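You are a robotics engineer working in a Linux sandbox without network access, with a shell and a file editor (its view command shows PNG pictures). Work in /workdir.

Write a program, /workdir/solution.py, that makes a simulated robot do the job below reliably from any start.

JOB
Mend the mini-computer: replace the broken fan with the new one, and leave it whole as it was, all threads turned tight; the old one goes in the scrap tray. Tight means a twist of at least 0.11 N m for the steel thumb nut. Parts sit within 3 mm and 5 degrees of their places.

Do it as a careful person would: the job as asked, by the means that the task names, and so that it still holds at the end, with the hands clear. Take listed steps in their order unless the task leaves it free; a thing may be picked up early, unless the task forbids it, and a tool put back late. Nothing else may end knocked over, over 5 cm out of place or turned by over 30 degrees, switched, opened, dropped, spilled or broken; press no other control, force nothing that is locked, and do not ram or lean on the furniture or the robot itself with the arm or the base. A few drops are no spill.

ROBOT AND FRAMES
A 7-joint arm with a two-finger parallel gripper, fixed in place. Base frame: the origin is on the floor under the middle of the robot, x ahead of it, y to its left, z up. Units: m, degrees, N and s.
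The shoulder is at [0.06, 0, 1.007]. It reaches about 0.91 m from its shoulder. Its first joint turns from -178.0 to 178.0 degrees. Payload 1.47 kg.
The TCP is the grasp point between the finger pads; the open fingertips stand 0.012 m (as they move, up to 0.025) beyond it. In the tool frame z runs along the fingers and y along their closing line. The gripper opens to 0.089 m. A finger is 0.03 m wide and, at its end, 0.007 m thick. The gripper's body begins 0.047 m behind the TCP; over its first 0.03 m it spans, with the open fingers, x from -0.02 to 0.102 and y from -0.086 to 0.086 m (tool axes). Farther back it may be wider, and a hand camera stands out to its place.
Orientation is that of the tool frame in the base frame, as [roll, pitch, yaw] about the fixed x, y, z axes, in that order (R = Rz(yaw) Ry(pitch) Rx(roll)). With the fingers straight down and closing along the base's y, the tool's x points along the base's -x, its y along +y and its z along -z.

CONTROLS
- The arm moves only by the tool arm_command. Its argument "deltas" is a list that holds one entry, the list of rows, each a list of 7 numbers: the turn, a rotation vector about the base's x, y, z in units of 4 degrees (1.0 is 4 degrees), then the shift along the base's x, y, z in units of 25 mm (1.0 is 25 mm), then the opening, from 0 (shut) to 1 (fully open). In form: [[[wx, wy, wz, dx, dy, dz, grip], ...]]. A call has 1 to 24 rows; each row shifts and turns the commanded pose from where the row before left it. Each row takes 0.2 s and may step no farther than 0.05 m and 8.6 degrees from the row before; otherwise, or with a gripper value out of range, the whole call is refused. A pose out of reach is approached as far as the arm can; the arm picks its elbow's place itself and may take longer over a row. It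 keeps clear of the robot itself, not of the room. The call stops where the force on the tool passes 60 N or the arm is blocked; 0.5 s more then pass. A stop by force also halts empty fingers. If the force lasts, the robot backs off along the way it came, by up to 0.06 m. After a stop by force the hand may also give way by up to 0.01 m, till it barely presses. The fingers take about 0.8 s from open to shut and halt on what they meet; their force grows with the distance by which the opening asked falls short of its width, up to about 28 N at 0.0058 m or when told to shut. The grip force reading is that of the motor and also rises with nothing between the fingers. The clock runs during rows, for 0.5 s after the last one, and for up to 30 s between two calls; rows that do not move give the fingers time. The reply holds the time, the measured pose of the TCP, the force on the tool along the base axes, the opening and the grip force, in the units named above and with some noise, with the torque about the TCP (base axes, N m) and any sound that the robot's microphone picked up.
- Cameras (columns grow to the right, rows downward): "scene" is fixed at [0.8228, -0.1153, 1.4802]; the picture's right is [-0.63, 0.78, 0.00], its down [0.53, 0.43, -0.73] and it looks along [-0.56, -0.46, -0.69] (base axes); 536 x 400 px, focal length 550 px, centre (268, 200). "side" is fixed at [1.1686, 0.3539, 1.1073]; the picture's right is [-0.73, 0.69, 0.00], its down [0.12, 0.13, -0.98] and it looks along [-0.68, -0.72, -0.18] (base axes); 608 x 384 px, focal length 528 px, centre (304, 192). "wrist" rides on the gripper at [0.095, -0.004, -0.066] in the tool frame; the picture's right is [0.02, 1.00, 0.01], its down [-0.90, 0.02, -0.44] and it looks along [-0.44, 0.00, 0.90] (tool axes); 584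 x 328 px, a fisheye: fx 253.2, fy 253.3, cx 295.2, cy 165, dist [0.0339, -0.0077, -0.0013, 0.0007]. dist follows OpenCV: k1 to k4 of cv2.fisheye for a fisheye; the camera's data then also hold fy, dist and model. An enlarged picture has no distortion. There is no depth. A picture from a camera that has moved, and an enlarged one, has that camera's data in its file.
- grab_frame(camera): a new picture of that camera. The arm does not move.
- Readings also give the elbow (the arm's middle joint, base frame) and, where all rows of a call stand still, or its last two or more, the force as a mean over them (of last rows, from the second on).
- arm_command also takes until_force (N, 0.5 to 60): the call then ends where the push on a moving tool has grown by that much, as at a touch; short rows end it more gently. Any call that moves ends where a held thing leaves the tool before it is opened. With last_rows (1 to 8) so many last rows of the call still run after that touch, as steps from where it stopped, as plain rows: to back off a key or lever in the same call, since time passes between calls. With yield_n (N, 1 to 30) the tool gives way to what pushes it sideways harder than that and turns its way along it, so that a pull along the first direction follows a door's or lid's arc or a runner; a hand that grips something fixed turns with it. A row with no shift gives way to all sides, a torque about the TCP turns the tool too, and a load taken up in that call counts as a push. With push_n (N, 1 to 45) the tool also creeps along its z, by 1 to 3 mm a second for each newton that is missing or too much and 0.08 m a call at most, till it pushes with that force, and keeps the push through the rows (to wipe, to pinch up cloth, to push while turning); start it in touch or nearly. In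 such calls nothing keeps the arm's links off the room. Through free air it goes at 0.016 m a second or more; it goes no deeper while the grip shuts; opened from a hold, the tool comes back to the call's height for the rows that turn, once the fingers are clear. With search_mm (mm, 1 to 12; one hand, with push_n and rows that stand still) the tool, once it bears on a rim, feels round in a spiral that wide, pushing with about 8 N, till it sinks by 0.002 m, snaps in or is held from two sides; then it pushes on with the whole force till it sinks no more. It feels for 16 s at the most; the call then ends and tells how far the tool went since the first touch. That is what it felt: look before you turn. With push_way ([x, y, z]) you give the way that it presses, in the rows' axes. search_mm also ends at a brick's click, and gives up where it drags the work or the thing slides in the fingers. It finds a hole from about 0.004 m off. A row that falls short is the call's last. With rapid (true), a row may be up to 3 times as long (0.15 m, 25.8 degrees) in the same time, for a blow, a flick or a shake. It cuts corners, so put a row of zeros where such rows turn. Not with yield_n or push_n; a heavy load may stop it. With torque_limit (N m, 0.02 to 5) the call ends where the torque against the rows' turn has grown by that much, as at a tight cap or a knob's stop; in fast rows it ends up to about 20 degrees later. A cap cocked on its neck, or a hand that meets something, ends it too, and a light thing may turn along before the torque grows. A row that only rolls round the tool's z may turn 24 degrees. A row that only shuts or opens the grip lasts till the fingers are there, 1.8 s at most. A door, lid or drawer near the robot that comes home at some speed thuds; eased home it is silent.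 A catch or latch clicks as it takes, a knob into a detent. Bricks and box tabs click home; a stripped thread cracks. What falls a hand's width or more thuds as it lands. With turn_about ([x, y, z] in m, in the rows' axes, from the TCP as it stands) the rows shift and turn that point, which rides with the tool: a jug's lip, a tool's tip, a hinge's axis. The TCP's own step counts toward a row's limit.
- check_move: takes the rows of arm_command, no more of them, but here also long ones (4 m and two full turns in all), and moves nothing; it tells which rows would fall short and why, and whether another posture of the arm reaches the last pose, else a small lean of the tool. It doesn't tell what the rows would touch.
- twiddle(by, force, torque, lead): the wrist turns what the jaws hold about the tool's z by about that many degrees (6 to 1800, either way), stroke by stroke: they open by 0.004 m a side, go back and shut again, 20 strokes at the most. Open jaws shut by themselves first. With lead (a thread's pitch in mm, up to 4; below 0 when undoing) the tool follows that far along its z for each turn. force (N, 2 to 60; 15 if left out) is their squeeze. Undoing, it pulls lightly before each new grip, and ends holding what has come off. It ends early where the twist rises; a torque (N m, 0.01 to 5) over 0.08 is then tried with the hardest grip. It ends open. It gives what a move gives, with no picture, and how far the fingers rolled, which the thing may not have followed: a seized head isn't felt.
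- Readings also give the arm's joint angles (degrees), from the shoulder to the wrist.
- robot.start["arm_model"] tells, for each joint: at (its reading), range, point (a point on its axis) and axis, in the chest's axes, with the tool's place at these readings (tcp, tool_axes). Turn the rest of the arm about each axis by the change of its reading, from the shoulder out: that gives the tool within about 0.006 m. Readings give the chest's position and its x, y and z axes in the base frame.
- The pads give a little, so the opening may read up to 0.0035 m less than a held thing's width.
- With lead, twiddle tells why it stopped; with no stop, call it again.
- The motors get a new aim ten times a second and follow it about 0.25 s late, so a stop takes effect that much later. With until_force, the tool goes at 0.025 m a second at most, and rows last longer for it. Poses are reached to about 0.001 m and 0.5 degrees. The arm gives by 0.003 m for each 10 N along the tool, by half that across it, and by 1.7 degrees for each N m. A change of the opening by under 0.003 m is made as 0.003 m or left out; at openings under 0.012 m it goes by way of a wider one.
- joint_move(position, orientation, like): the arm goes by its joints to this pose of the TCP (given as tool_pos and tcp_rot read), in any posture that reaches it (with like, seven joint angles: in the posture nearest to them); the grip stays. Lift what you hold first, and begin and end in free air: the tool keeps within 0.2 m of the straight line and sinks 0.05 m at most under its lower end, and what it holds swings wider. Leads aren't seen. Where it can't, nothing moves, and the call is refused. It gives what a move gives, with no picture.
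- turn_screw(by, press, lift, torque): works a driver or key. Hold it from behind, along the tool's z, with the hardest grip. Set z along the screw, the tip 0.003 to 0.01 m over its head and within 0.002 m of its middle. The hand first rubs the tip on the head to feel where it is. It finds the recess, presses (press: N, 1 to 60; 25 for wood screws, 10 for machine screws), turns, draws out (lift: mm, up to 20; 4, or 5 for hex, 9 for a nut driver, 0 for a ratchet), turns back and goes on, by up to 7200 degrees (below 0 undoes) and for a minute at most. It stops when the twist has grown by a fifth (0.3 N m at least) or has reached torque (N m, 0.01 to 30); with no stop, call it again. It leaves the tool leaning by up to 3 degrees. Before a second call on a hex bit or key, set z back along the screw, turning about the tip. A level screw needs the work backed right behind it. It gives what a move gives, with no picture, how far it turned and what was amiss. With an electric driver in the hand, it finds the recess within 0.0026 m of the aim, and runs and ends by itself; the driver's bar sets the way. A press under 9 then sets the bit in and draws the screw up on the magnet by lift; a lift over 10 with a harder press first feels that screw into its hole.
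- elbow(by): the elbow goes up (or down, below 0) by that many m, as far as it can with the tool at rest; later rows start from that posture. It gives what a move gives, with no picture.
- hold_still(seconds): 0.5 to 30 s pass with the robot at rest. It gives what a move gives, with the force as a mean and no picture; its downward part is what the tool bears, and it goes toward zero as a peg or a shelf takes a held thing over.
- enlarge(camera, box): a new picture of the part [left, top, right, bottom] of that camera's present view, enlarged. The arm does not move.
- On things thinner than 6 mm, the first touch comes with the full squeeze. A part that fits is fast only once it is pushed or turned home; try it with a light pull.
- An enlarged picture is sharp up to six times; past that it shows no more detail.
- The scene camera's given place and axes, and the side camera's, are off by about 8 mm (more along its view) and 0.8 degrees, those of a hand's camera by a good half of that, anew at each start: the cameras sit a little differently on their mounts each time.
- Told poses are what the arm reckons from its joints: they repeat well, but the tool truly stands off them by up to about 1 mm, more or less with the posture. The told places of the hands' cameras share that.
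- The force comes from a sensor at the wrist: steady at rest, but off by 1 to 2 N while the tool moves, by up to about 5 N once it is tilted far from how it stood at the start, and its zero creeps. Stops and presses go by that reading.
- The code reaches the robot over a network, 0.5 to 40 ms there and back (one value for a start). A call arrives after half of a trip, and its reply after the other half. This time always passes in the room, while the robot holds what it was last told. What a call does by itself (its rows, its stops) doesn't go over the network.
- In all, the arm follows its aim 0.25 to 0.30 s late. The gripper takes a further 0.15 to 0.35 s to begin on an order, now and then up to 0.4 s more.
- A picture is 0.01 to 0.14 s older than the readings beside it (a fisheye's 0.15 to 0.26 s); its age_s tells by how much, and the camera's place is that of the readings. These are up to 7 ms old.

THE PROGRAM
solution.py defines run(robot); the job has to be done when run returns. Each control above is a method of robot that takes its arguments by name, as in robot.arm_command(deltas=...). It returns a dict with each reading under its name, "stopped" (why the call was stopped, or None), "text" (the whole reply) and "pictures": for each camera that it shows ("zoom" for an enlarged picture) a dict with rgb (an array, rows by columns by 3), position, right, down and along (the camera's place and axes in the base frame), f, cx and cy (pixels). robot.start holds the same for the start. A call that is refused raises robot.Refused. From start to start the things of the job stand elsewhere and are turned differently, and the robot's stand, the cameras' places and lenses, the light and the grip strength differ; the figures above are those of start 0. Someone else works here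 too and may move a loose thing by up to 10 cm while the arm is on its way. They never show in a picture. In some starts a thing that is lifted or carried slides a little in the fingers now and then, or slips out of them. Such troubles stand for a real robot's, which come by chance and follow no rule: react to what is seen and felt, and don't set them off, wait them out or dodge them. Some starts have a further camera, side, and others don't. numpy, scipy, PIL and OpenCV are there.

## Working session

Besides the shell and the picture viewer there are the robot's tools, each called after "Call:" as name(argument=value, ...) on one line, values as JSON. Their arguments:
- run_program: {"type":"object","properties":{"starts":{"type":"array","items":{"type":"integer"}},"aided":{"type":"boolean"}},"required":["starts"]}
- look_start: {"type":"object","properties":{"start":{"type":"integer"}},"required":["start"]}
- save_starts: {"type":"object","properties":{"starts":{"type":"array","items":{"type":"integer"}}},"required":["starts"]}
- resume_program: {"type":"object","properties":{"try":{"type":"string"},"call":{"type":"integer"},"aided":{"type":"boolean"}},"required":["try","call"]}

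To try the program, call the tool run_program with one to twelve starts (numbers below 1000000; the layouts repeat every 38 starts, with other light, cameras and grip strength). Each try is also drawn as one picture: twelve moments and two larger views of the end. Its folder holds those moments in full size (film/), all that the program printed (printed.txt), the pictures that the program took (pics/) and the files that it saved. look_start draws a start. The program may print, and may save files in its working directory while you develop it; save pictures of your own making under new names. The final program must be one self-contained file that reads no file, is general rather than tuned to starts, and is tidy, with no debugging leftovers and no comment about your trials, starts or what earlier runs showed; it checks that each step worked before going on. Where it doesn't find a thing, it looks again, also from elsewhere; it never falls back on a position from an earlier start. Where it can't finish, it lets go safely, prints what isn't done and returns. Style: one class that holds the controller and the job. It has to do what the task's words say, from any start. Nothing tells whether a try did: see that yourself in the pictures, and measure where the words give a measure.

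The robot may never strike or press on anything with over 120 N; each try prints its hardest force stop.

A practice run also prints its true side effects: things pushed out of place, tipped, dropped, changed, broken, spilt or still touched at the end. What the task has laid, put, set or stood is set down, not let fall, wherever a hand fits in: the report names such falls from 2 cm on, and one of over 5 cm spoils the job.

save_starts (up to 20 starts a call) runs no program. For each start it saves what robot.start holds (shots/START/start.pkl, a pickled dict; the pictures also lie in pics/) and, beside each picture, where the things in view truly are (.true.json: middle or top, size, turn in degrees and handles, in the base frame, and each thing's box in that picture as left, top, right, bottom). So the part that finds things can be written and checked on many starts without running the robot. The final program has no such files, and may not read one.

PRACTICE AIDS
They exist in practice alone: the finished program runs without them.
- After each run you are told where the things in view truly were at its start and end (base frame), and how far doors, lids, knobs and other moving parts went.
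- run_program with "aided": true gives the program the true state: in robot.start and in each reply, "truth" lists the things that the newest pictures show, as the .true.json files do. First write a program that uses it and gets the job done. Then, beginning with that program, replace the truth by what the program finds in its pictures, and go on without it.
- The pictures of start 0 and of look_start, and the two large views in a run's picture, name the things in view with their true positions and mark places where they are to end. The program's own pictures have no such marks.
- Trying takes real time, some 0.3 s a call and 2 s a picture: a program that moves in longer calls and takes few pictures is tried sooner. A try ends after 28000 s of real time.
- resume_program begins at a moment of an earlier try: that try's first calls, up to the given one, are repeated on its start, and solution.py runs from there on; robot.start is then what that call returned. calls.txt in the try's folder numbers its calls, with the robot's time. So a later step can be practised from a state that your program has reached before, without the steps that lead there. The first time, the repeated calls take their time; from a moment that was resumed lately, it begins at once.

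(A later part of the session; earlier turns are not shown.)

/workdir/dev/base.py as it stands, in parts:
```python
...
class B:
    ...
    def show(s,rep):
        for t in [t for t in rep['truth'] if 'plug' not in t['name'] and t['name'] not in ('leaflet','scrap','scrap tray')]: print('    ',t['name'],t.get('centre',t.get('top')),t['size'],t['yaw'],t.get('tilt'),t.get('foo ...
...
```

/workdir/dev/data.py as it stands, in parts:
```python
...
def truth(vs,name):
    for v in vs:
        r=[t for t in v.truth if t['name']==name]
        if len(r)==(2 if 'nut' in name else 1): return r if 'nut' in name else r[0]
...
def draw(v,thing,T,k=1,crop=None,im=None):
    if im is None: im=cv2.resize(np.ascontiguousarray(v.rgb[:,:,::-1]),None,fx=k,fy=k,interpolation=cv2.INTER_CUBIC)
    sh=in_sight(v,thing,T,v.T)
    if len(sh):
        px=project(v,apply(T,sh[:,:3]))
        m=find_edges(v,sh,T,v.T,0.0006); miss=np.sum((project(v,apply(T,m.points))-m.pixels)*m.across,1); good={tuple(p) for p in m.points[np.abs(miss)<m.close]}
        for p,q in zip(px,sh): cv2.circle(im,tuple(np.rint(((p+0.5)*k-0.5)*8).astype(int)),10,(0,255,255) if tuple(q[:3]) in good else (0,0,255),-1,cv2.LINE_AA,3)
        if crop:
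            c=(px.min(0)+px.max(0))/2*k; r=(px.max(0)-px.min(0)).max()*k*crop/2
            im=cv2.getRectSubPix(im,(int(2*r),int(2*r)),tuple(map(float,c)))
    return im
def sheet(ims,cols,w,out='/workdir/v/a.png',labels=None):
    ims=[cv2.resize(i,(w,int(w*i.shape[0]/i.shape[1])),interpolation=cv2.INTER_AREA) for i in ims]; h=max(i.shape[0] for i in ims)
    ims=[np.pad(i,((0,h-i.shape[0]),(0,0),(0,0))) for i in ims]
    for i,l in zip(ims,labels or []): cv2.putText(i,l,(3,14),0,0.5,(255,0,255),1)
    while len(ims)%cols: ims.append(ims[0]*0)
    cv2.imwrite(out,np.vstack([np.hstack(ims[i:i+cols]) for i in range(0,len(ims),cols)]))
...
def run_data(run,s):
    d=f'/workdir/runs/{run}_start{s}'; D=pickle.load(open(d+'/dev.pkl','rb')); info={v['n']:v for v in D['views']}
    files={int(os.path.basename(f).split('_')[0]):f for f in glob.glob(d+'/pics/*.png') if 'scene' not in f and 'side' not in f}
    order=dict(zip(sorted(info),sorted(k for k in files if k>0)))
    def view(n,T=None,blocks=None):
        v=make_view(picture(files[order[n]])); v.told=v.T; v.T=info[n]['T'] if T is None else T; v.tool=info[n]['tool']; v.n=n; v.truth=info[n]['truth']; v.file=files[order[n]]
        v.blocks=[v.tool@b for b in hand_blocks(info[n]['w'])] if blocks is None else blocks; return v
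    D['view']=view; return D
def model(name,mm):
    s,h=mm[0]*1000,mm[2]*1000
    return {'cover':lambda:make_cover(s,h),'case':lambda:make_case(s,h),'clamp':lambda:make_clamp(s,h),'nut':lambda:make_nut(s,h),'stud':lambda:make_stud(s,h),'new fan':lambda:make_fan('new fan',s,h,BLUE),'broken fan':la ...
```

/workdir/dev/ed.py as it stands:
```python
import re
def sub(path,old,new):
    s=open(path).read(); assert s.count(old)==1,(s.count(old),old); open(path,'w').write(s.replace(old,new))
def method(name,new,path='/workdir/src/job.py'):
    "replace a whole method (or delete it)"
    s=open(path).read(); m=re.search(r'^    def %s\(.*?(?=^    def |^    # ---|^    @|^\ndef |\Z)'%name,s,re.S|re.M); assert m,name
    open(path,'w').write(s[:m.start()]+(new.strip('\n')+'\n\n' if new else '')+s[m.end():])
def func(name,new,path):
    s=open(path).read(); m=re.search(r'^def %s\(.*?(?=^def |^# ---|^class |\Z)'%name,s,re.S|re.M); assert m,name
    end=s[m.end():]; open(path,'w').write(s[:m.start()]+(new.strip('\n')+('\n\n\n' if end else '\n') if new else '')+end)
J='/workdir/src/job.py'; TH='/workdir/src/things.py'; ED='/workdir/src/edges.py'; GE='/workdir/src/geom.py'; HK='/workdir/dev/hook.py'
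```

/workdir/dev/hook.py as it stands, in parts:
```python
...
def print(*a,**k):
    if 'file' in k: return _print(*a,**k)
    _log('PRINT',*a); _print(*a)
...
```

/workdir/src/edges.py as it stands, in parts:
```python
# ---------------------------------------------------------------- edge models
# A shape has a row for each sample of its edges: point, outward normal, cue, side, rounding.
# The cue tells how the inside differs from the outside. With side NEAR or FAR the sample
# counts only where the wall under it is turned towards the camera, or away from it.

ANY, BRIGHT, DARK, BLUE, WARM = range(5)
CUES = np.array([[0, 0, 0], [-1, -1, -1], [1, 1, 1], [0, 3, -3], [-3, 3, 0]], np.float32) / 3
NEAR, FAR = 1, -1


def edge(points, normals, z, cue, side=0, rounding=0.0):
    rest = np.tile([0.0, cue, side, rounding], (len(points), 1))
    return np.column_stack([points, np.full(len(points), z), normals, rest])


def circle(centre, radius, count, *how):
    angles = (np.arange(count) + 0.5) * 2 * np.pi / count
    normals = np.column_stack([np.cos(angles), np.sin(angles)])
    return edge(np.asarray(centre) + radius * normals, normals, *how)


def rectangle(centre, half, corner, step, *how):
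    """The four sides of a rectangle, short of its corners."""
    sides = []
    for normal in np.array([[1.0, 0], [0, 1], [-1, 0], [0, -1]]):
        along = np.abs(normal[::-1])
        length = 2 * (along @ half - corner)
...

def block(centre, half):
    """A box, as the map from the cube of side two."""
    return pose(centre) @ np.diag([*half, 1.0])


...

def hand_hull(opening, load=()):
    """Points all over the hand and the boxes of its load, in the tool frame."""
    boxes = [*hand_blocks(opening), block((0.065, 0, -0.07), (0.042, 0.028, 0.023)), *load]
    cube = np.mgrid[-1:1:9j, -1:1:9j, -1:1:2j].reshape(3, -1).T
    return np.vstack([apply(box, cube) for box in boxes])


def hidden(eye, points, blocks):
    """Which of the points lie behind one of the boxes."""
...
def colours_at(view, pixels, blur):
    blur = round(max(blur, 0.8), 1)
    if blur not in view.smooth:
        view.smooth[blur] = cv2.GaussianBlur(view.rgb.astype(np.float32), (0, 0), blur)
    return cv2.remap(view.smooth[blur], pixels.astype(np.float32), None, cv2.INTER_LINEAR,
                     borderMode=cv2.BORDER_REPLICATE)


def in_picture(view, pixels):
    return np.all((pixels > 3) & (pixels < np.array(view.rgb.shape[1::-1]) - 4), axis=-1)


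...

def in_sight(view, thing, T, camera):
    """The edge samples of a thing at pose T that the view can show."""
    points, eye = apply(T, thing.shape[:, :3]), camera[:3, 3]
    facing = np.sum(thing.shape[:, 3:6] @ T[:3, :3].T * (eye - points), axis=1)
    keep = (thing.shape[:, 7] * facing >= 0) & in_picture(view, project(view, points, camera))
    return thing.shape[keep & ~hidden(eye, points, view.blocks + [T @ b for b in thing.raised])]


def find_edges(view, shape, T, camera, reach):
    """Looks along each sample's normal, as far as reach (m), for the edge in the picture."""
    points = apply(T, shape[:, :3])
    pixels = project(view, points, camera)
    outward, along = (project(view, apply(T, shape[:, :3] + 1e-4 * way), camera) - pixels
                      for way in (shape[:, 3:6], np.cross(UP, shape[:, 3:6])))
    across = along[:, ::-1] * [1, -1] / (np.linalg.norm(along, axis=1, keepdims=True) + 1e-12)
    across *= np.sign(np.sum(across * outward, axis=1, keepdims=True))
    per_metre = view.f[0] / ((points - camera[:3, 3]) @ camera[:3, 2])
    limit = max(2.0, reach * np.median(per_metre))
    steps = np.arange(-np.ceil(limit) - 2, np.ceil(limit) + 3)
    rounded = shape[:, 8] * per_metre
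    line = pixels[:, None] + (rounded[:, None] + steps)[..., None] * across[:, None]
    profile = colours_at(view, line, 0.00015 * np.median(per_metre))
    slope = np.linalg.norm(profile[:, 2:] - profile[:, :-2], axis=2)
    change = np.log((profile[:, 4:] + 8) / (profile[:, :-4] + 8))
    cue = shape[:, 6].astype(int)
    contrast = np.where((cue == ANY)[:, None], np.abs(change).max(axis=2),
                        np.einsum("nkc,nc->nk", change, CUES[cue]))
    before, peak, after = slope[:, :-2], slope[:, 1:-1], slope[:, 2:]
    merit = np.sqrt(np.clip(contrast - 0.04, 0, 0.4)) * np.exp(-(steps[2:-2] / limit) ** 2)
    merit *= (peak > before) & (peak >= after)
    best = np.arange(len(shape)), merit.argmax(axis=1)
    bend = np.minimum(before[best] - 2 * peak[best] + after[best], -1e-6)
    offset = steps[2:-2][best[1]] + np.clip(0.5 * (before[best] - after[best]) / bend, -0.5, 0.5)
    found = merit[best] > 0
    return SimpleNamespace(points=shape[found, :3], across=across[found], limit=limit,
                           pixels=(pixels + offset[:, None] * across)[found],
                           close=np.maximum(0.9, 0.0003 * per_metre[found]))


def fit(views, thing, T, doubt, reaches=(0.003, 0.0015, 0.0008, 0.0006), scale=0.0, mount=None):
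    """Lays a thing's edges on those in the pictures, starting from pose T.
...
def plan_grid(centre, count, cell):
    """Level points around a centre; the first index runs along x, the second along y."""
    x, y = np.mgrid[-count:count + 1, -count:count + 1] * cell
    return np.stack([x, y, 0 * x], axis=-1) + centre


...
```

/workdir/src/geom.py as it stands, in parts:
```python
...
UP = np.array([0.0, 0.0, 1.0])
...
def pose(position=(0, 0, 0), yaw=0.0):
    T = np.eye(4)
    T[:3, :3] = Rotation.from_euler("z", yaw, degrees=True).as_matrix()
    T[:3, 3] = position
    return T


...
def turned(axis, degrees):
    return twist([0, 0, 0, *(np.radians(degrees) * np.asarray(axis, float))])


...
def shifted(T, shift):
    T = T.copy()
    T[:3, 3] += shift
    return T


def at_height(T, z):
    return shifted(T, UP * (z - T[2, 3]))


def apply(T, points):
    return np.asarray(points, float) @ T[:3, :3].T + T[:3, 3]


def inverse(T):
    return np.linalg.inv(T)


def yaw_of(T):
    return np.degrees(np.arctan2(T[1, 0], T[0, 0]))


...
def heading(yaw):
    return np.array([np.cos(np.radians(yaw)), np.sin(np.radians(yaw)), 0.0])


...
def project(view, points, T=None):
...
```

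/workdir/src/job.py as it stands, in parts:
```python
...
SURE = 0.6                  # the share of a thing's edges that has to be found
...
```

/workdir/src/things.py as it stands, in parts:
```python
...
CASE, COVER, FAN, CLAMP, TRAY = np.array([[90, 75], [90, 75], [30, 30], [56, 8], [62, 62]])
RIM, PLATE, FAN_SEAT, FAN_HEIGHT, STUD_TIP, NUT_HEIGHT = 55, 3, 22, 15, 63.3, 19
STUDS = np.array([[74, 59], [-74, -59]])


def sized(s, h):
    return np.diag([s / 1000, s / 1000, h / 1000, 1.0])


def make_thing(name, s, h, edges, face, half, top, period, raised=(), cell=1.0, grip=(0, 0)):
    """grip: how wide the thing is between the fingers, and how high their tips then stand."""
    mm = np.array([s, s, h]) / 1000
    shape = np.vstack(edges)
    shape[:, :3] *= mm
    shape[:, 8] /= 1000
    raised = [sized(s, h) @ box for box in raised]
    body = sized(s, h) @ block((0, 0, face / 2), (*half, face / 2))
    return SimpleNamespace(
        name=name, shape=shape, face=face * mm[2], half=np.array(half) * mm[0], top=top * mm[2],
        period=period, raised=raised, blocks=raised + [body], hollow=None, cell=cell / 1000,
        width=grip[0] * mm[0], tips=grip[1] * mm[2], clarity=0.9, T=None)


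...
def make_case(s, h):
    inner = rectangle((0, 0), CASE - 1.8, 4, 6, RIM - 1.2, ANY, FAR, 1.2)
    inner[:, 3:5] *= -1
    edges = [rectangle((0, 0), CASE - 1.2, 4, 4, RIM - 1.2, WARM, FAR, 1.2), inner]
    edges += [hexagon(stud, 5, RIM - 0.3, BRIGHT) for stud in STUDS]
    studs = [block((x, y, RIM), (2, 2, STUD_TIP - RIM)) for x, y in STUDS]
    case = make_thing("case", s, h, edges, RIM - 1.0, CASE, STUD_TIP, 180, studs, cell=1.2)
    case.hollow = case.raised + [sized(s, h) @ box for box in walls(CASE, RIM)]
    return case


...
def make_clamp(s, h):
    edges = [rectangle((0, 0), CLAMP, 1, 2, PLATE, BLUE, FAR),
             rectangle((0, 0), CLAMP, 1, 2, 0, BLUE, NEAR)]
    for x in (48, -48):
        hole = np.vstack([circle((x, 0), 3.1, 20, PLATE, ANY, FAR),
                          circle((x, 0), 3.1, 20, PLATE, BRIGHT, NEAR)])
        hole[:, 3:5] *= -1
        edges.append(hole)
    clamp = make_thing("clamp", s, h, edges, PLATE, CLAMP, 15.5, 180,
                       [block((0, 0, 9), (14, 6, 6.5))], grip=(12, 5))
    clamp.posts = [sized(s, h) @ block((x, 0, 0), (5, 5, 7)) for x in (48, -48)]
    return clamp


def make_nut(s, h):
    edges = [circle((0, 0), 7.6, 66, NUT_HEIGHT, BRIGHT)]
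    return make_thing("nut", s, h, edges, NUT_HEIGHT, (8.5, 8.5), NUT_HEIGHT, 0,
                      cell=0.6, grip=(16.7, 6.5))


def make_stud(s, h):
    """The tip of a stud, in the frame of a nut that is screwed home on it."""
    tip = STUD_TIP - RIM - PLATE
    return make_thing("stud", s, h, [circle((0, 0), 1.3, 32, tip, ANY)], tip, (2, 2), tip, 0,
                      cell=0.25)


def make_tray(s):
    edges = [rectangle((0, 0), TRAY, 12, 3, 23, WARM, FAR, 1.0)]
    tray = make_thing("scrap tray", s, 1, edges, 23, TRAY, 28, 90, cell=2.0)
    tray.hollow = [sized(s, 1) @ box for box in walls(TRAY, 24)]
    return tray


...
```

View /workdir/v/a.png

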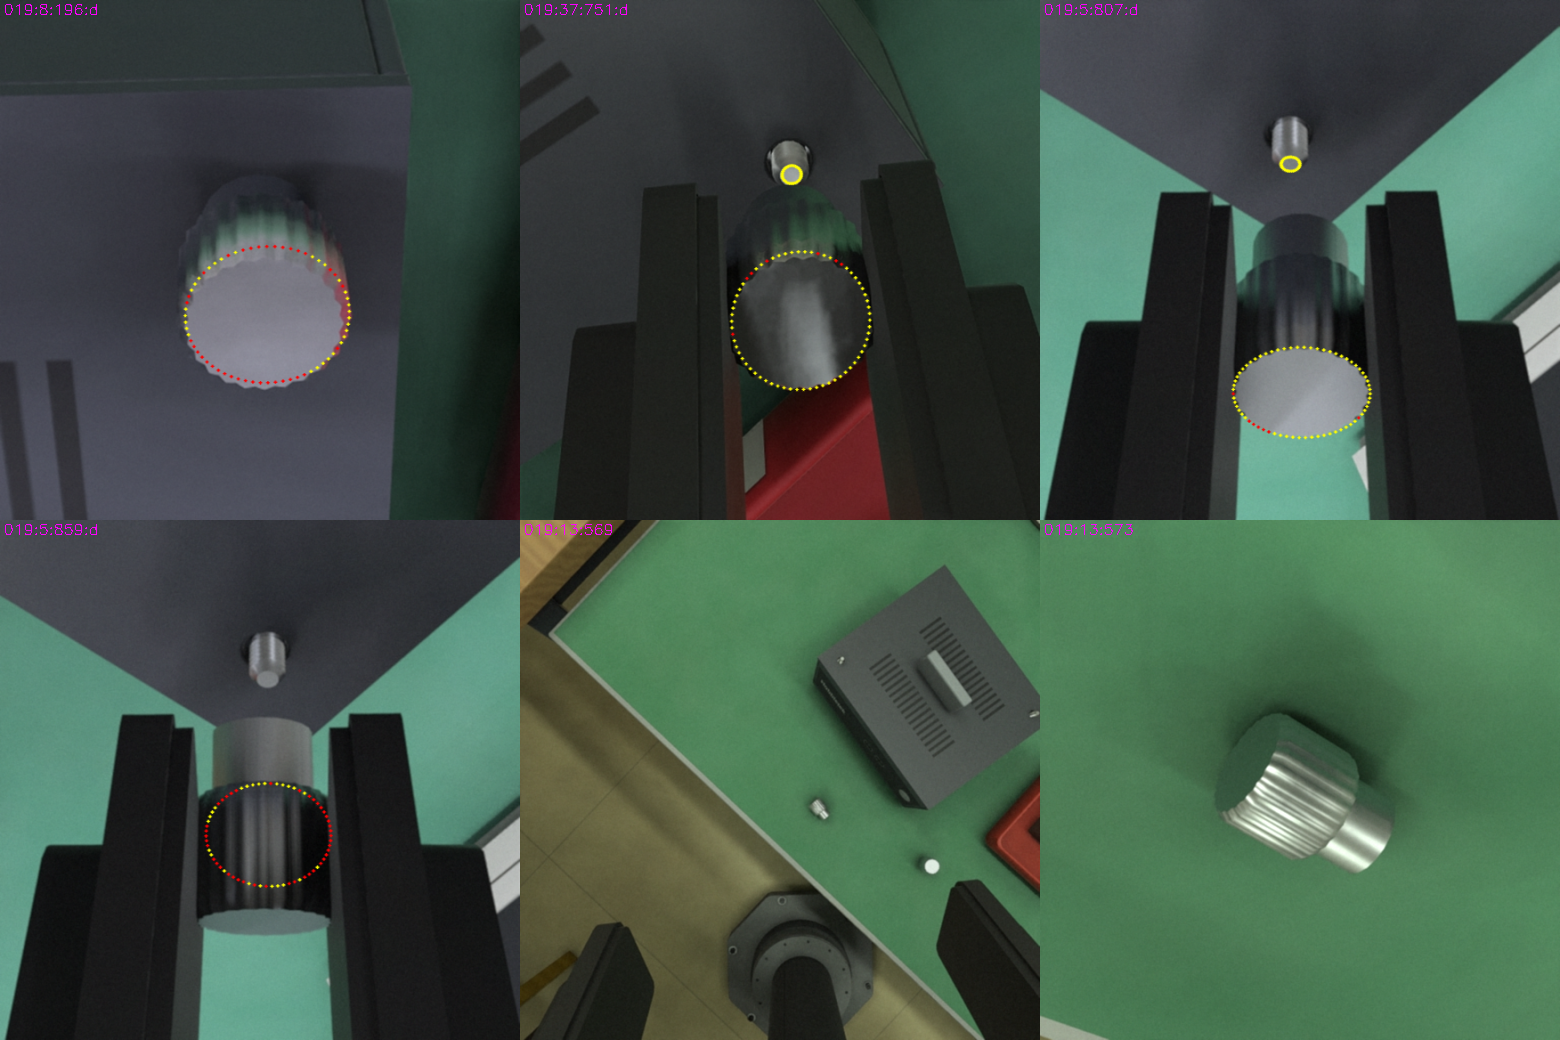

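```bash
cd /workdir && cp -r src dev/src_019 && cat > /tmp/e1.py <<'EOF'
exec(open('/workdir/dev/ed.py').read())
sub(ED,'''# A shape has a row for each sample of its edges: point, outward normal, cue, side, rounding.
# The cue tells how the inside differs from the outside. With side NEAR or FAR the sample
# counts only where the wall under it is turned towards the camera, or away from it.''',
'''# A shape has a row for each sample of its edges: point, outward normal, tangent, cue, side and
# rounding. The cue tells how the inside differs from the outside. With side NEAR or FAR the
# sample counts only where the wall under it is turned towards the camera, or away from it.''')
sub(ED,'''NEAR, FAR = 1, -1
''','''NEAR, FAR = 1, -1
POINT, NORMAL, TANGENT, CUE, SIDE, ROUNDING = slice(0, 3), slice(3, 6), slice(6, 9), 9, 10, 11
''')
func('edge','''
def edge(points, normals, z, cue, side=0, rounding=0.0):
    shape = np.zeros((len(points), 12))
    shape[:, :2], shape[:, 2], shape[:, 3:5], shape[:, CUE:] = points, z, normals, (cue, side, rounding)
    shape[:, TANGENT] = np.cross(UP, shape[:, NORMAL])
    return shape


def inside_out(shape):
    return shape * np.repeat([1, -1, -1, 1], 3)


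def moved(shape, T):
    return np.hstack([apply(T, shape[:, POINT]), shape[:, NORMAL] @ T[:3, :3].T,
                      shape[:, TANGENT] @ T[:3, :3].T, shape[:, CUE:]])
''',ED)
sub(ED,'''def block(centre, half):''','''def flanks(radius, heights):
    """The outline of an upright drum's wall, for an eye that lies along x."""
    normals = np.repeat([heading(84)[:2], heading(-84)[:2]], len(heights), axis=0)
    shape = edge(radius * normals, normals, np.tile(heights, 2), ANY)
    shape[:, TANGENT] = UP
    return shape


def block(centre, half):''')
sub(ED,'''def hand_hull(''','''def drum(radius, low, high):
    """Six boxes that fill a drum."""
    box = block((0, 0, (low + high) / 2), (*radius * heading(15)[:2], (high - low) / 2))
    return [pose(yaw=yaw) @ box for yaw in range(0, 180, 30)]


def hand_hull(''')
func('in_sight','''
def in_sight(view, thing, T, camera):
    """The edge samples of a thing at pose T that the view can show."""
    shape, own, eye = thing.shape, thing.raised, camera[:3, 3]
    if thing.drums:
        x, y, _ = apply(inverse(T @ thing.axis), eye)
        shape = moved(shape, thing.axis @ pose(yaw=np.degrees(np.arctan2(y, x))))
        own = [thing.axis @ box for box in thing.drums]
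    points = apply(T, shape[:, POINT])
    facing = np.sum(shape[:, NORMAL] @ T[:3, :3].T * (eye - points), axis=1)
    keep = (shape[:, SIDE] * facing >= 0) & in_picture(view, project(view, points, camera))
    return shape[keep & ~hidden(eye, points, view.blocks + [T @ box for box in own])]
''',ED)
sub(ED,'''    points = apply(T, shape[:, :3])
    pixels = project(view, points, camera)
    outward, along = (project(view, apply(T, shape[:, :3] + 1e-4 * way), camera) - pixels
                      for way in (shape[:, 3:6], np.cross(UP, shape[:, 3:6])))''',
'''    points = apply(T, shape[:, POINT])
    pixels = project(view, points, camera)
    outward, along = (project(view, apply(T, shape[:, POINT] + 1e-4 * shape[:, way]), camera)
                      - pixels for way in (NORMAL, TANGENT))''')
sub(ED,'shape[:, 8] * per_metre','shape[:, ROUNDING] * per_metre')
sub(ED,'cue = shape[:, 6].astype(int)','cue = shape[:, CUE].astype(int)')
sub(ED,'''points=shape[found, :3]''','points=shape[found, POINT]')
sub(ED,'close=np.maximum(0.9, 0.0003 * per_metre[found]))','close=np.maximum(0.9, 0.0003 * per_metre + rounded / 4)[found])')
func('search','''
def template(view, thing, T):
    """A thing's edges as they appear on the level of its top face: places and directions."""
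    if thing.drums:
        shape = in_sight(SimpleNamespace(**{**vars(view), "blocks": []}), thing, T, view.T)
    else:
        shape = thing.shape[np.abs(thing.shape[:, 2] - thing.face) < 0.001]
        shape = shape[shape[:, SIDE] != NEAR]
    shape = moved(shape[np.linspace(0, len(shape) - 1, min(len(shape), 150)).astype(int)], T)
    centre = T[:3, 3] + UP * thing.face - view.T[:3, 3]
    rays = shape[:, POINT] - view.T[:3, 3]
    along = shape[:, TANGENT] - rays * shape[:, TANGENT][:, 2:] / rays[:, 2:]
    return (rays * centre[2] / rays[:, 2:] - centre)[:, :2], along, shape[:, CUE].astype(int)


def search(view, thing, T, radius, turns, scales=(1.0,), keep=1):
    """The level poses within radius of T at which the picture best shows the thing."""
    choices = [(yaw_of(T) + turn, scale) for turn in turns for scale in scales]
    templates = [template(view, thing, pose(T[:3, 3], yaw) @ np.diag([scale, scale, 1, 1]))
                 for yaw, scale in choices]
    centre = T[:3, 3] + UP * thing.face
    pixel = np.linalg.norm(centre - view.T[:3, 3]) / view.f[0]
    cell = max(thing.cell, 0.7 * pixel)
    inner = int(radius / cell) + 1
    rim = int(max(np.abs(places).max(initial=0) for places, _, _ in templates) / cell) + 2
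    grid = plan_grid(centre, inner + rim, cell)
    pixels = project(view, grid)
    plan = np.log(colours_at(view, pixels, 0.5 * cell / pixel) + 8)
    gx, gy = (g * in_picture(view, pixels)[..., None] for g in np.gradient(plan, axis=(0, 1)))

    @lru_cache(maxsize=None)
    def response(cue, sector):
        c, s = heading(sector * 22.5)[:2].astype(np.float32)
        across, along = gx * c + gy * s, gy * c - gx * s
        if cue == ANY:
            value = np.abs(across).max(axis=2) - np.abs(along).max(axis=2)
        else:
            value = across @ CUES[cue] - np.abs(along @ CUES[cue])
        value = np.clip((value - 0.01) / 0.05, 0, 1)
        return 0.3 * value + 0.7 * cv2.dilate(value, np.ones((3, 3), np.uint8))

    size = 2 * inner + 1
    best, which = np.zeros((size, size), np.float32), np.zeros((size, size), int)
    for index, (places, along, cues) in enumerate(templates):
        sectors = np.rint(np.degrees(np.arctan2(-along[:, 0], along[:, 1])) / 22.5) % 16
        total = np.zeros_like(best)
        for (i, j), cue, sector in zip(np.rint(places / cell).astype(int) + rim, cues, sectors):
            total += response(cue, sector)[i:i + size, j:j + size]
        total /= max(1, len(cues))
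        which[total > best] = index
        best = np.maximum(best, total)
    results = []
    for _ in range(keep):
        i, j = np.unravel_index(best.argmax(), best.shape)
        yaw, scale = choices[which[i, j]]
        results.append(SimpleNamespace(T=pose(grid[i + rim, j + rim] - UP * thing.face, yaw),
                                       scale=scale, score=best[i, j]))
        best[max(0, i - rim):i + rim, max(0, j - rim):j + rim] = 0
    return results
''',ED)
sub(TH,'shape[:, 8] /= 1000','shape[:, ROUNDING] /= 1000')
sub(TH,'shape[:, :3] *= mm','shape[:, POINT] *= mm')
sub(TH,'hollow=None, cell','hollow=[], drums=[], cell')
sub(TH,'''    inner = rectangle((0, 0), CASE - 1.8, 4, 6, RIM - 1.2, ANY, FAR, 1.2)
    inner[:, 3:5] *= -1
    edges = [rectangle((0, 0), CASE - 1.2, 4, 4, RIM - 1.2, WARM, FAR, 1.2), inner]
''','''    edges = [rectangle((0, 0), CASE - 1.2, 4, 4, RIM - 1.2, WARM, FAR, 1.2),
             inside_out(rectangle((0, 0), CASE - 1.8, 4, 6, RIM - 1.2, ANY, FAR, 1.2))]
''')
sub(TH,'''    for x in (48, -48):
        hole = np.vstack([circle((x, 0), 3.1, 20, PLATE, ANY, FAR),
                          circle((x, 0), 3.1, 20, PLATE, BRIGHT, NEAR)])
        hole[:, 3:5] *= -1
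        edges.append(hole)
''','''    edges += [inside_out(circle((x, 0), 3.1, 20, PLATE, *how))
              for x in (48, -48) for how in ((ANY, FAR), (BRIGHT, NEAR))]
''')
func('make_nut','''
def make_nut(s, h):
    """A knurled head on a collar. It mirrors what is round it, so all of its outline is used."""
    edges = [circle((0, 0), 7.7, 66, NUT_HEIGHT, ANY), circle((0, 0), 8.0, 40, 7.3, ANY),
             circle((0, 0), 5.5, 40, 0, ANY),
             flanks(8.2, np.linspace(8.5, 17.5, 8)), flanks(5.5, np.linspace(0.7, 6, 5))]
    nut = make_thing("nut", s, h, edges, NUT_HEIGHT, (9, 9), NUT_HEIGHT, 0, cell=0.6, grip=(16.7, 0))
    nut.drums = [sized(s, h) @ box for box in drum(7.9, 7.3, NUT_HEIGHT - 0.3) + drum(5.4, 0, 7.3)]
    set_posture(nut, UPRIGHT)
    return nut


def set_posture(nut, posture):
    """Tips the nut's model within its level frame; a lying nut has its top towards x."""
    middle = nut.width / 2 if posture == LYING else nut.top / 2
    nut.axis = pose((0, 0, middle)) @ turned((0, 1, 0), posture) @ pose((0, 0, -nut.top / 2))
    nut.posture, nut.period = posture, 90 if posture == LYING else 0
    nut.tips = 0.0065 if posture == UPRIGHT else 0.002
''',TH)
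sub(TH,'''STUDS = np.array([[74, 59], [-74, -59]])
''','''STUDS = np.array([[74, 59], [-74, -59]])
UPRIGHT, LYING, UPSIDE_DOWN = 0, 90, 180
''')
EOF
python /tmp/e1.py && cat > dev/nuts.py <<'EOF'
# dataset of nut views with truth
exec(open('/workdir/dev/data.py').read())
RESTING = np.array([0.005, 0.005, 0.0005, 0, 0, 5]); SURE=0.6
def nut_views(runs):
    out=[]
    for d in sorted(sum((glob.glob(f'/workdir/runs/{r}_start*') for r in runs),[])):
        run,s=os.path.basename(d).split('_start')
        if not os.path.exists(d+'/dev.pkl'): continue
        D=run_data(run,s); best={}
        for f in D['fits']:
            if f['name']=='nut':
                key=tuple(v[0] for v in f['views'])
                if key not in best or f['q']>best[key]['q']+0.02: best[key]=f
        for key,f in best.items():
            vs=[D['view'](*v) for v in f['views']]
            c=[t for t in vs[-1].truth or [] if 'nut' in t['name'] and 'centre' in t]
            t=min(c,key=lambda t:np.linalg.norm(np.array(t['centre'])-f['T'][:3,3])) if c else None
            out.append(SimpleNamespace(tag=f'{run}:{s}:{key[0]}',s=s,views=vs,f=f,truth=t,by=f['by']))
    return out
if __name__=='__main__':
    N=nut_views(['019']); print(len(N)); 
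    import collections; print(collections.Counter(n.by for n in N))
    for n in N:
        if n.tag in ('019:13:573','019:5:859','019:8:196'): print(n.tag,n.truth,n.f['mm'])
EOF
python dev/nuts.py
```

```text
197
Counter({'measure': 86, 'check_hold': 53, 'centre_on': 23, 'gauge': 19, 'find': 16})
019:13:573 {'name': 'steel thumb nut', 'centre': [0.33, -0.406, 0.694], 'size': [0.015, 0.015, 0.02], 'yaw': 78.0, 'tilt': 90, 'foot_top_z': [0.684, 0.704]} [0. 0. 0.]
019:5:859 {'name': 'steel thumb nut', 'centre': [0.18, -0.569, 0.783], 'size': [0.015, 0.015, 0.019], 'yaw': -74.0, 'tilt': 26, 'foot_top_z': [0.77, 0.795]} [0. 0. 0.]
019:8:196 {'name': 'steel thumb nut', 'centre': [0.251, -0.575, 0.853], 'size': [0.018, 0.018, 0.02], 'yaw': -170.0, 'tilt': 0, 'foot_top_z': [0.843, 0.863]} [0. 0. 0.]
```

```bash
cd /workdir && cat > /tmp/n1.py <<'EOF'
__name__='x'
exec(open('/workdir/dev/nuts.py').read())
N=nut_views(['019'])
sel=[n for n in N if n.tag in ('019:8:196','019:37:751')]
for by,k in (('measure',11),('check_hold',9),('gauge',4),('centre_on',8)):
    sel+=[n for n in N if n.by==by and n.truth and n.truth['tilt']<3][::k]
ims=[];labs=[]
for n in sel[:24]:
    th=model('nut',n.f['mm']); r=fit(n.views[:1],th,n.f['T'],RESTING*[1,1,1,0,0,0])
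    ims.append(draw(n.views[0],th,r.T,crop=1.3)); labs.append('%s %.2f>%.2f'%(n.tag[4:],n.f['q'],r.quality))
sheet(ims,6,270,labels=labs)
EOF
python /tmp/n1.py
```

```text
(no output)
```

View /workdir/v/a.png

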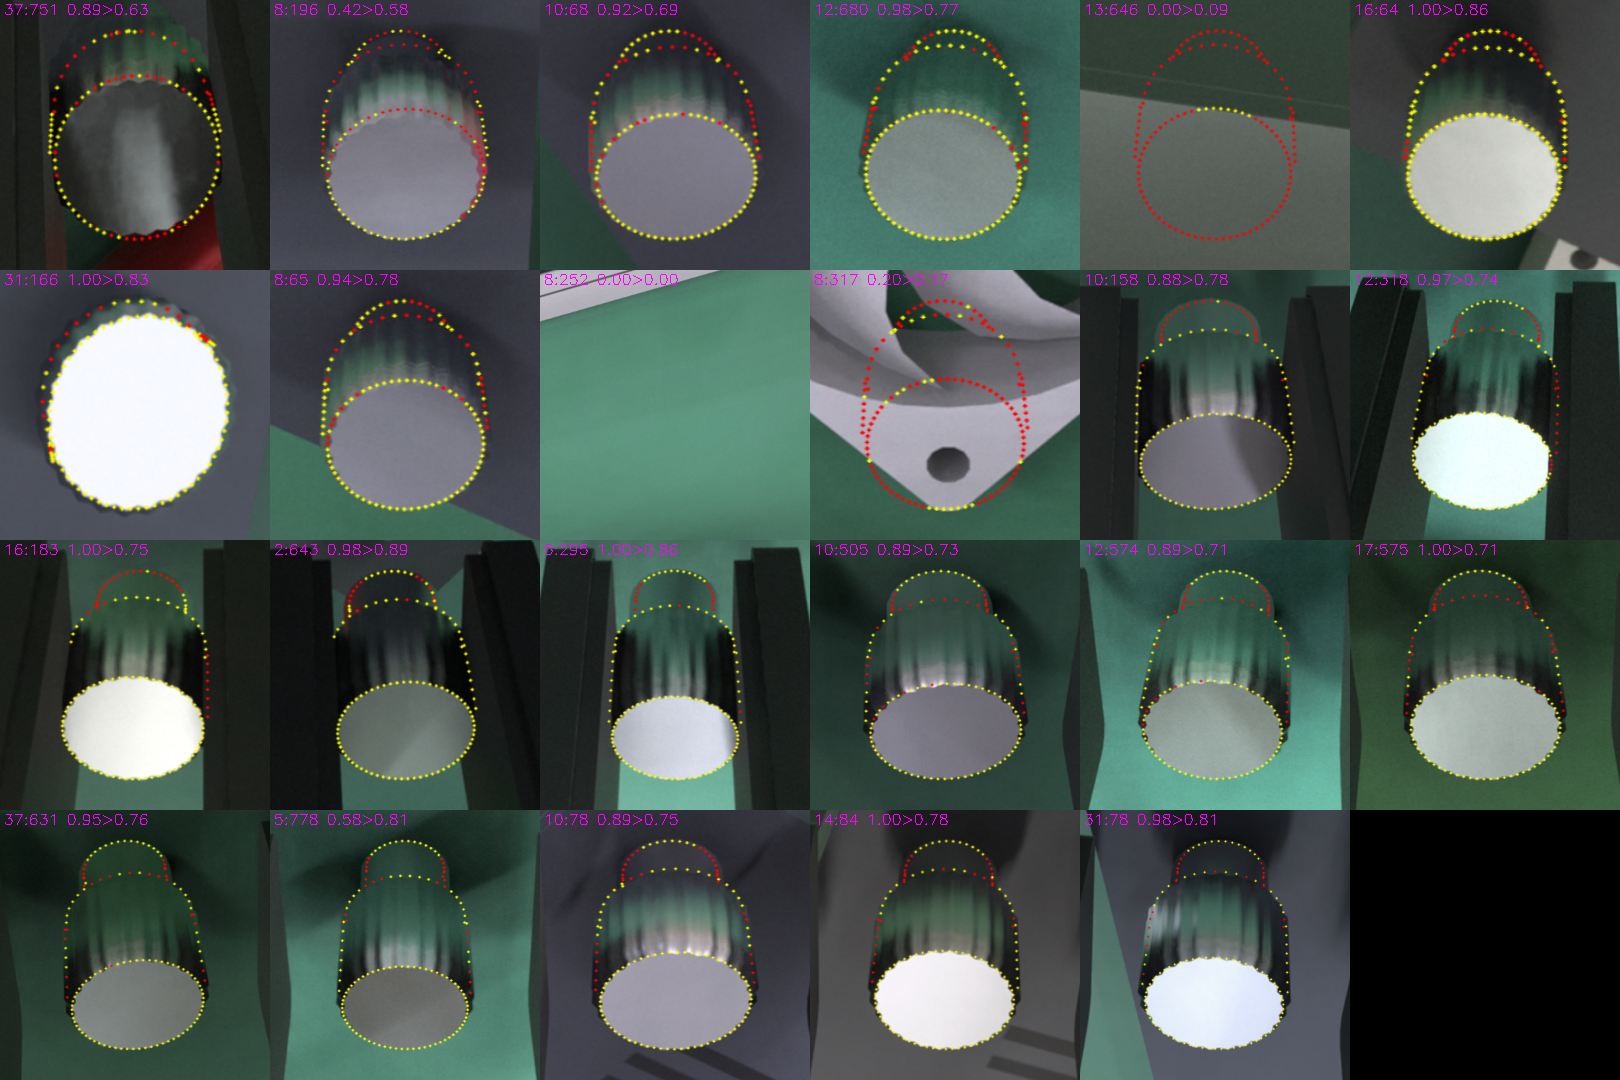

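```bash
cd /workdir && cat > /tmp/n2.py <<'EOF'
__name__='x'
exec(open('/workdir/dev/nuts.py').read())
N=[n for n in nut_views(['018','019']) if n.truth and n.truth['tilt']<3 and n.by!='find' and np.linalg.norm(np.array(n.truth['centre'][:2])-n.f['T'][:2,3])<0.003]
pickle.dump([(n.tag) for n in N],open('/tmp/tags.pkl','wb'))
def nut(mm,p):
    s,h=mm[0]*1000,mm[2]*1000; rt,rh,rb,zb,rc,rcb=p
    edges = [circle((0, 0), rt, 66, NUT_HEIGHT, ANY), circle((0, 0), rb, 40, zb, ANY), circle((0, 0), rcb, 40, 0, ANY),
             flanks(rh, np.linspace(8.5, 17.5, 8)), flanks(rc, np.linspace(0.7, 6, 5))]
    t=make_thing("nut", s, h, edges, NUT_HEIGHT, (9, 9), NUT_HEIGHT, 0, cell=0.6, grip=(16.7, 0))
    t.drums=[sized(s, h) @ box for box in drum(rb-.1, zb, NUT_HEIGHT - 0.5) + drum(min(rc,rcb)-.1, 0, zb)]; set_posture(t,0); return t
print(len(N))
sub=[n for n in N if n.by in('gauge','centre_on','check_hold')][::3]
def score(p):
    return np.mean([fit(n.views[:1],nut(n.f['mm'],p),n.f['T'],np.array([.005,.005,.002,0,0,0]),(0.0015,0.0008,0.0006)).quality for n in sub])
p=np.array([7.7,8.45,8.1,7.3,6.0,5.9]); b=score(p); print(len(sub),b)
for it in range(2):
  for i in range(6):
    for d in (0.15,-0.15):
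        while True:
            q=p.copy(); q[i]+=d*(2 if i==3 else 1); c=score(q)
            if c>b+0.001: p,b=q,c
            else: break
  print(p,b)
import collections
by=collections.defaultdict(list)
for n in N:
    if n.by in('measure','gauge','centre_on'):
        T=at_height(n.f['T'],n.truth['foot_top_z'][0]) 
        r=fit(n.views,nut(n.f['mm'],p),T,np.array([.005,.005,.0005,0,0,0]),scale=0.05); by[n.s].append((r.scale,r.quality,n.f['mm'][0]*1000,n.f['mm'][2]*1000,n.truth['size'][0]*1000,n.truth['size'][2]*1000))
for s,v in by.items(): print(s,len(v),np.median(v,0).round(3).tolist(),'minq %.2f'%np.min(v,0)[1])
EOF
time python /tmp/n2.py
```

```text
174
38 0.9051431809558909
[7.7  8.45 7.95 7.6  6.   6.05] 0.9152479872906877
[7.55 8.45 8.25 7.9  6.15 6.05] 0.9311363244361788
16 8 [1.016, 0.929, 0.876, 0.934, 15.0, 17.0] minq 0.68
17 10 [1.02, 0.943, 1.112, 1.007, 19.0, 19.0] minq 0.91
2 12 [1.017, 0.926, 0.933, 1.055, 16.0, 20.0] minq 0.59
3 4 [1.02, 0.93, 0.985, 0.914, 17.0, 17.0] minq 0.77
31 8 [1.016, 0.927, 0.94, 1.006, 16.0, 19.0] minq 0.77
4 4 [1.016, 0.928, 0.916, 0.898, 16.0, 17.0] minq 0.86
5 12 [1.024, 0.944, 0.869, 1.019, 15.0, 19.0] minq 0.62
6 4 [1.012, 0.94, 0.985, 0.876, 17.0, 16.0] minq 0.93
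7 8 [1.019, 0.93, 0.966, 0.974, 16.0, 18.0] minq 0.72
9 4 [1.016, 0.885, 0.995, 0.988, 17.0, 18.0] minq 0.86
10 8 [1.022, 0.928, 1.083, 1.019, 18.0, 19.0] minq 0.86
11 8 [1.019, 0.925, 0.956, 0.966, 16.0, 18.0] minq 0.76
12 8 [1.018, 0.929, 1.005, 1.072, 17.0, 20.0] minq 0.87
13 5 [1.016, 0.937, 0.898, 1.066, 15.0, 20.0] minq 0.90
14 8 [1.013, 0.935, 0.892, 0.976, 15.0, 18.0] minq 0.85
37 8 [1.015, 0.926, 0.906, 1.002, 15.0, 19.0] minq 0.64
8 2 [1.012, 0.904, 1.044, 1.079, 18.0, 20.0] minq 0.83
real	0m18.718s
user	0m17.680s
sys	0m0.902s
```

```bash
cd /workdir && cat > /tmp/e2.py <<'EOF'
exec(open('/workdir/dev/ed.py').read())
sub(TH,'''    edges = [circle((0, 0), 7.7, 66, NUT_HEIGHT, ANY), circle((0, 0), 8.0, 40, 7.3, ANY),
             circle((0, 0), 5.5, 40, 0, ANY),
             flanks(8.2, np.linspace(8.5, 17.5, 8)), flanks(5.5, np.linspace(0.7, 6, 5))]''',
'''    edges = [circle((0, 0), 7.65, 66, NUT_HEIGHT, ANY), circle((0, 0), 8.4, 40, 7.9, ANY),
             circle((0, 0), 6.15, 40, 0, ANY),
             flanks(8.5, np.linspace(8.5, 17.5, 8)), flanks(6.2, np.linspace(0.7, 6, 5))]''')
sub(TH,'drum(7.9, 7.3, NUT_HEIGHT - 0.3) + drum(5.4, 0, 7.3)','drum(8.3, 7.9, NUT_HEIGHT - 0.7) + drum(6.1, 0, 7.9)')
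EOF
python /tmp/e2.py; cat > /tmp/n3.py <<'EOF'
__name__='x'
exec(open('/workdir/dev/nuts.py').read())
N=[n for n in nut_views(['018','019']) if n.by=='measure']
pos=[];neg=[];ims=[];labs=[]
for n in N:
    there=n.truth and np.linalg.norm(np.array(n.truth['centre'][:2])-n.f['T'][:2,3])<0.012
    row=[];R=[]
    t0=time.time()
    for po in (0,90,180):
        th=model('nut',n.f['mm']); set_posture(th,po)
        g=search(n.views[0],th,shifted(n.f['T'],(0.004,-0.003,0)),0.015,np.arange(0,360,10) if po==90 else [0])[0]
        r=fit(n.views,th,g.T,RESTING*[1,1,1,0,0,po==90],(0.0015,0.0008,0.0006)); row+=[g.score,r.quality]; R.append((th,r))
    row.append(R[0][1].seen)
    if there and n.truth['tilt']>3:
        print(n.tag,np.round(row,2),n.truth['tilt'],time.time()-t0)
        if len(ims)<6:
            for th,r in R: ims.append(draw(n.views[0],th,r.T,crop=1.6)); labs.append('%s %.2f'%(n.tag,r.quality))
    elif there:
        pos.append(row)
        if row[1]<0.8 or row[1]<max(row[3],row[5])+0.1: print('  ',n.tag,np.round(row,2),n.truth['centre'][2]); ims.append(draw(n.views[0],*[R[0][0],R[0][1].T],crop=1.6)); labs.append('%s %.2f'%(n.tag,row[1]))
    else: neg.append(row)
for a in (pos,neg): print(len(a)); print(np.percentile(a,[0,10,50,90,100],axis=0))
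sheet(ims[:18],6,260,labels=labs)
EOF
time python /tmp/n3.py
```

```text
019:13:573 [0.81 0.48 0.82 0.78 0.79 0.46 0.73] 90 0.14177441596984863
019:13:641 [0.8  0.48 0.83 0.6  0.77 0.51 0.73] 90 0.14905714988708496
   019:5:746 [0.87 0.73 0.66 0.44 0.7  0.47 0.74] 0.707
   019:5:770 [0.86 0.77 0.67 0.45 0.69 0.44 0.74] 0.707
   019:5:791 [0.86 0.78 0.67 0.47 0.7  0.46 0.75] 0.707
   019:8:284 [0.86 0.48 0.69 0.44 0.77 0.39 0.71] 0.853
65
[[0.82 0.48 0.56 0.28 0.62 0.24 0.58]
 [0.86 0.85 0.65 0.41 0.69 0.31 0.7 ]
 [0.91 0.93 0.71 0.57 0.73 0.4  0.71]
 [0.96 0.96 0.78 0.65 0.78 0.47 0.74]
 [1.   0.98 0.82 0.71 0.82 0.58 0.75]]
40
[[0.   0.   0.   0.   0.   0.   0.  ]
 [0.01 0.   0.02 0.   0.01 0.   0.51]
 [0.49 0.29 0.62 0.32 0.49 0.27 0.69]
 [0.65 0.4  0.71 0.47 0.68 0.44 0.72]
 [0.8  0.46 0.74 0.6  0.72 0.57 0.75]]
real	0m19.746s
user	0m18.514s
sys	0m1.237s
```

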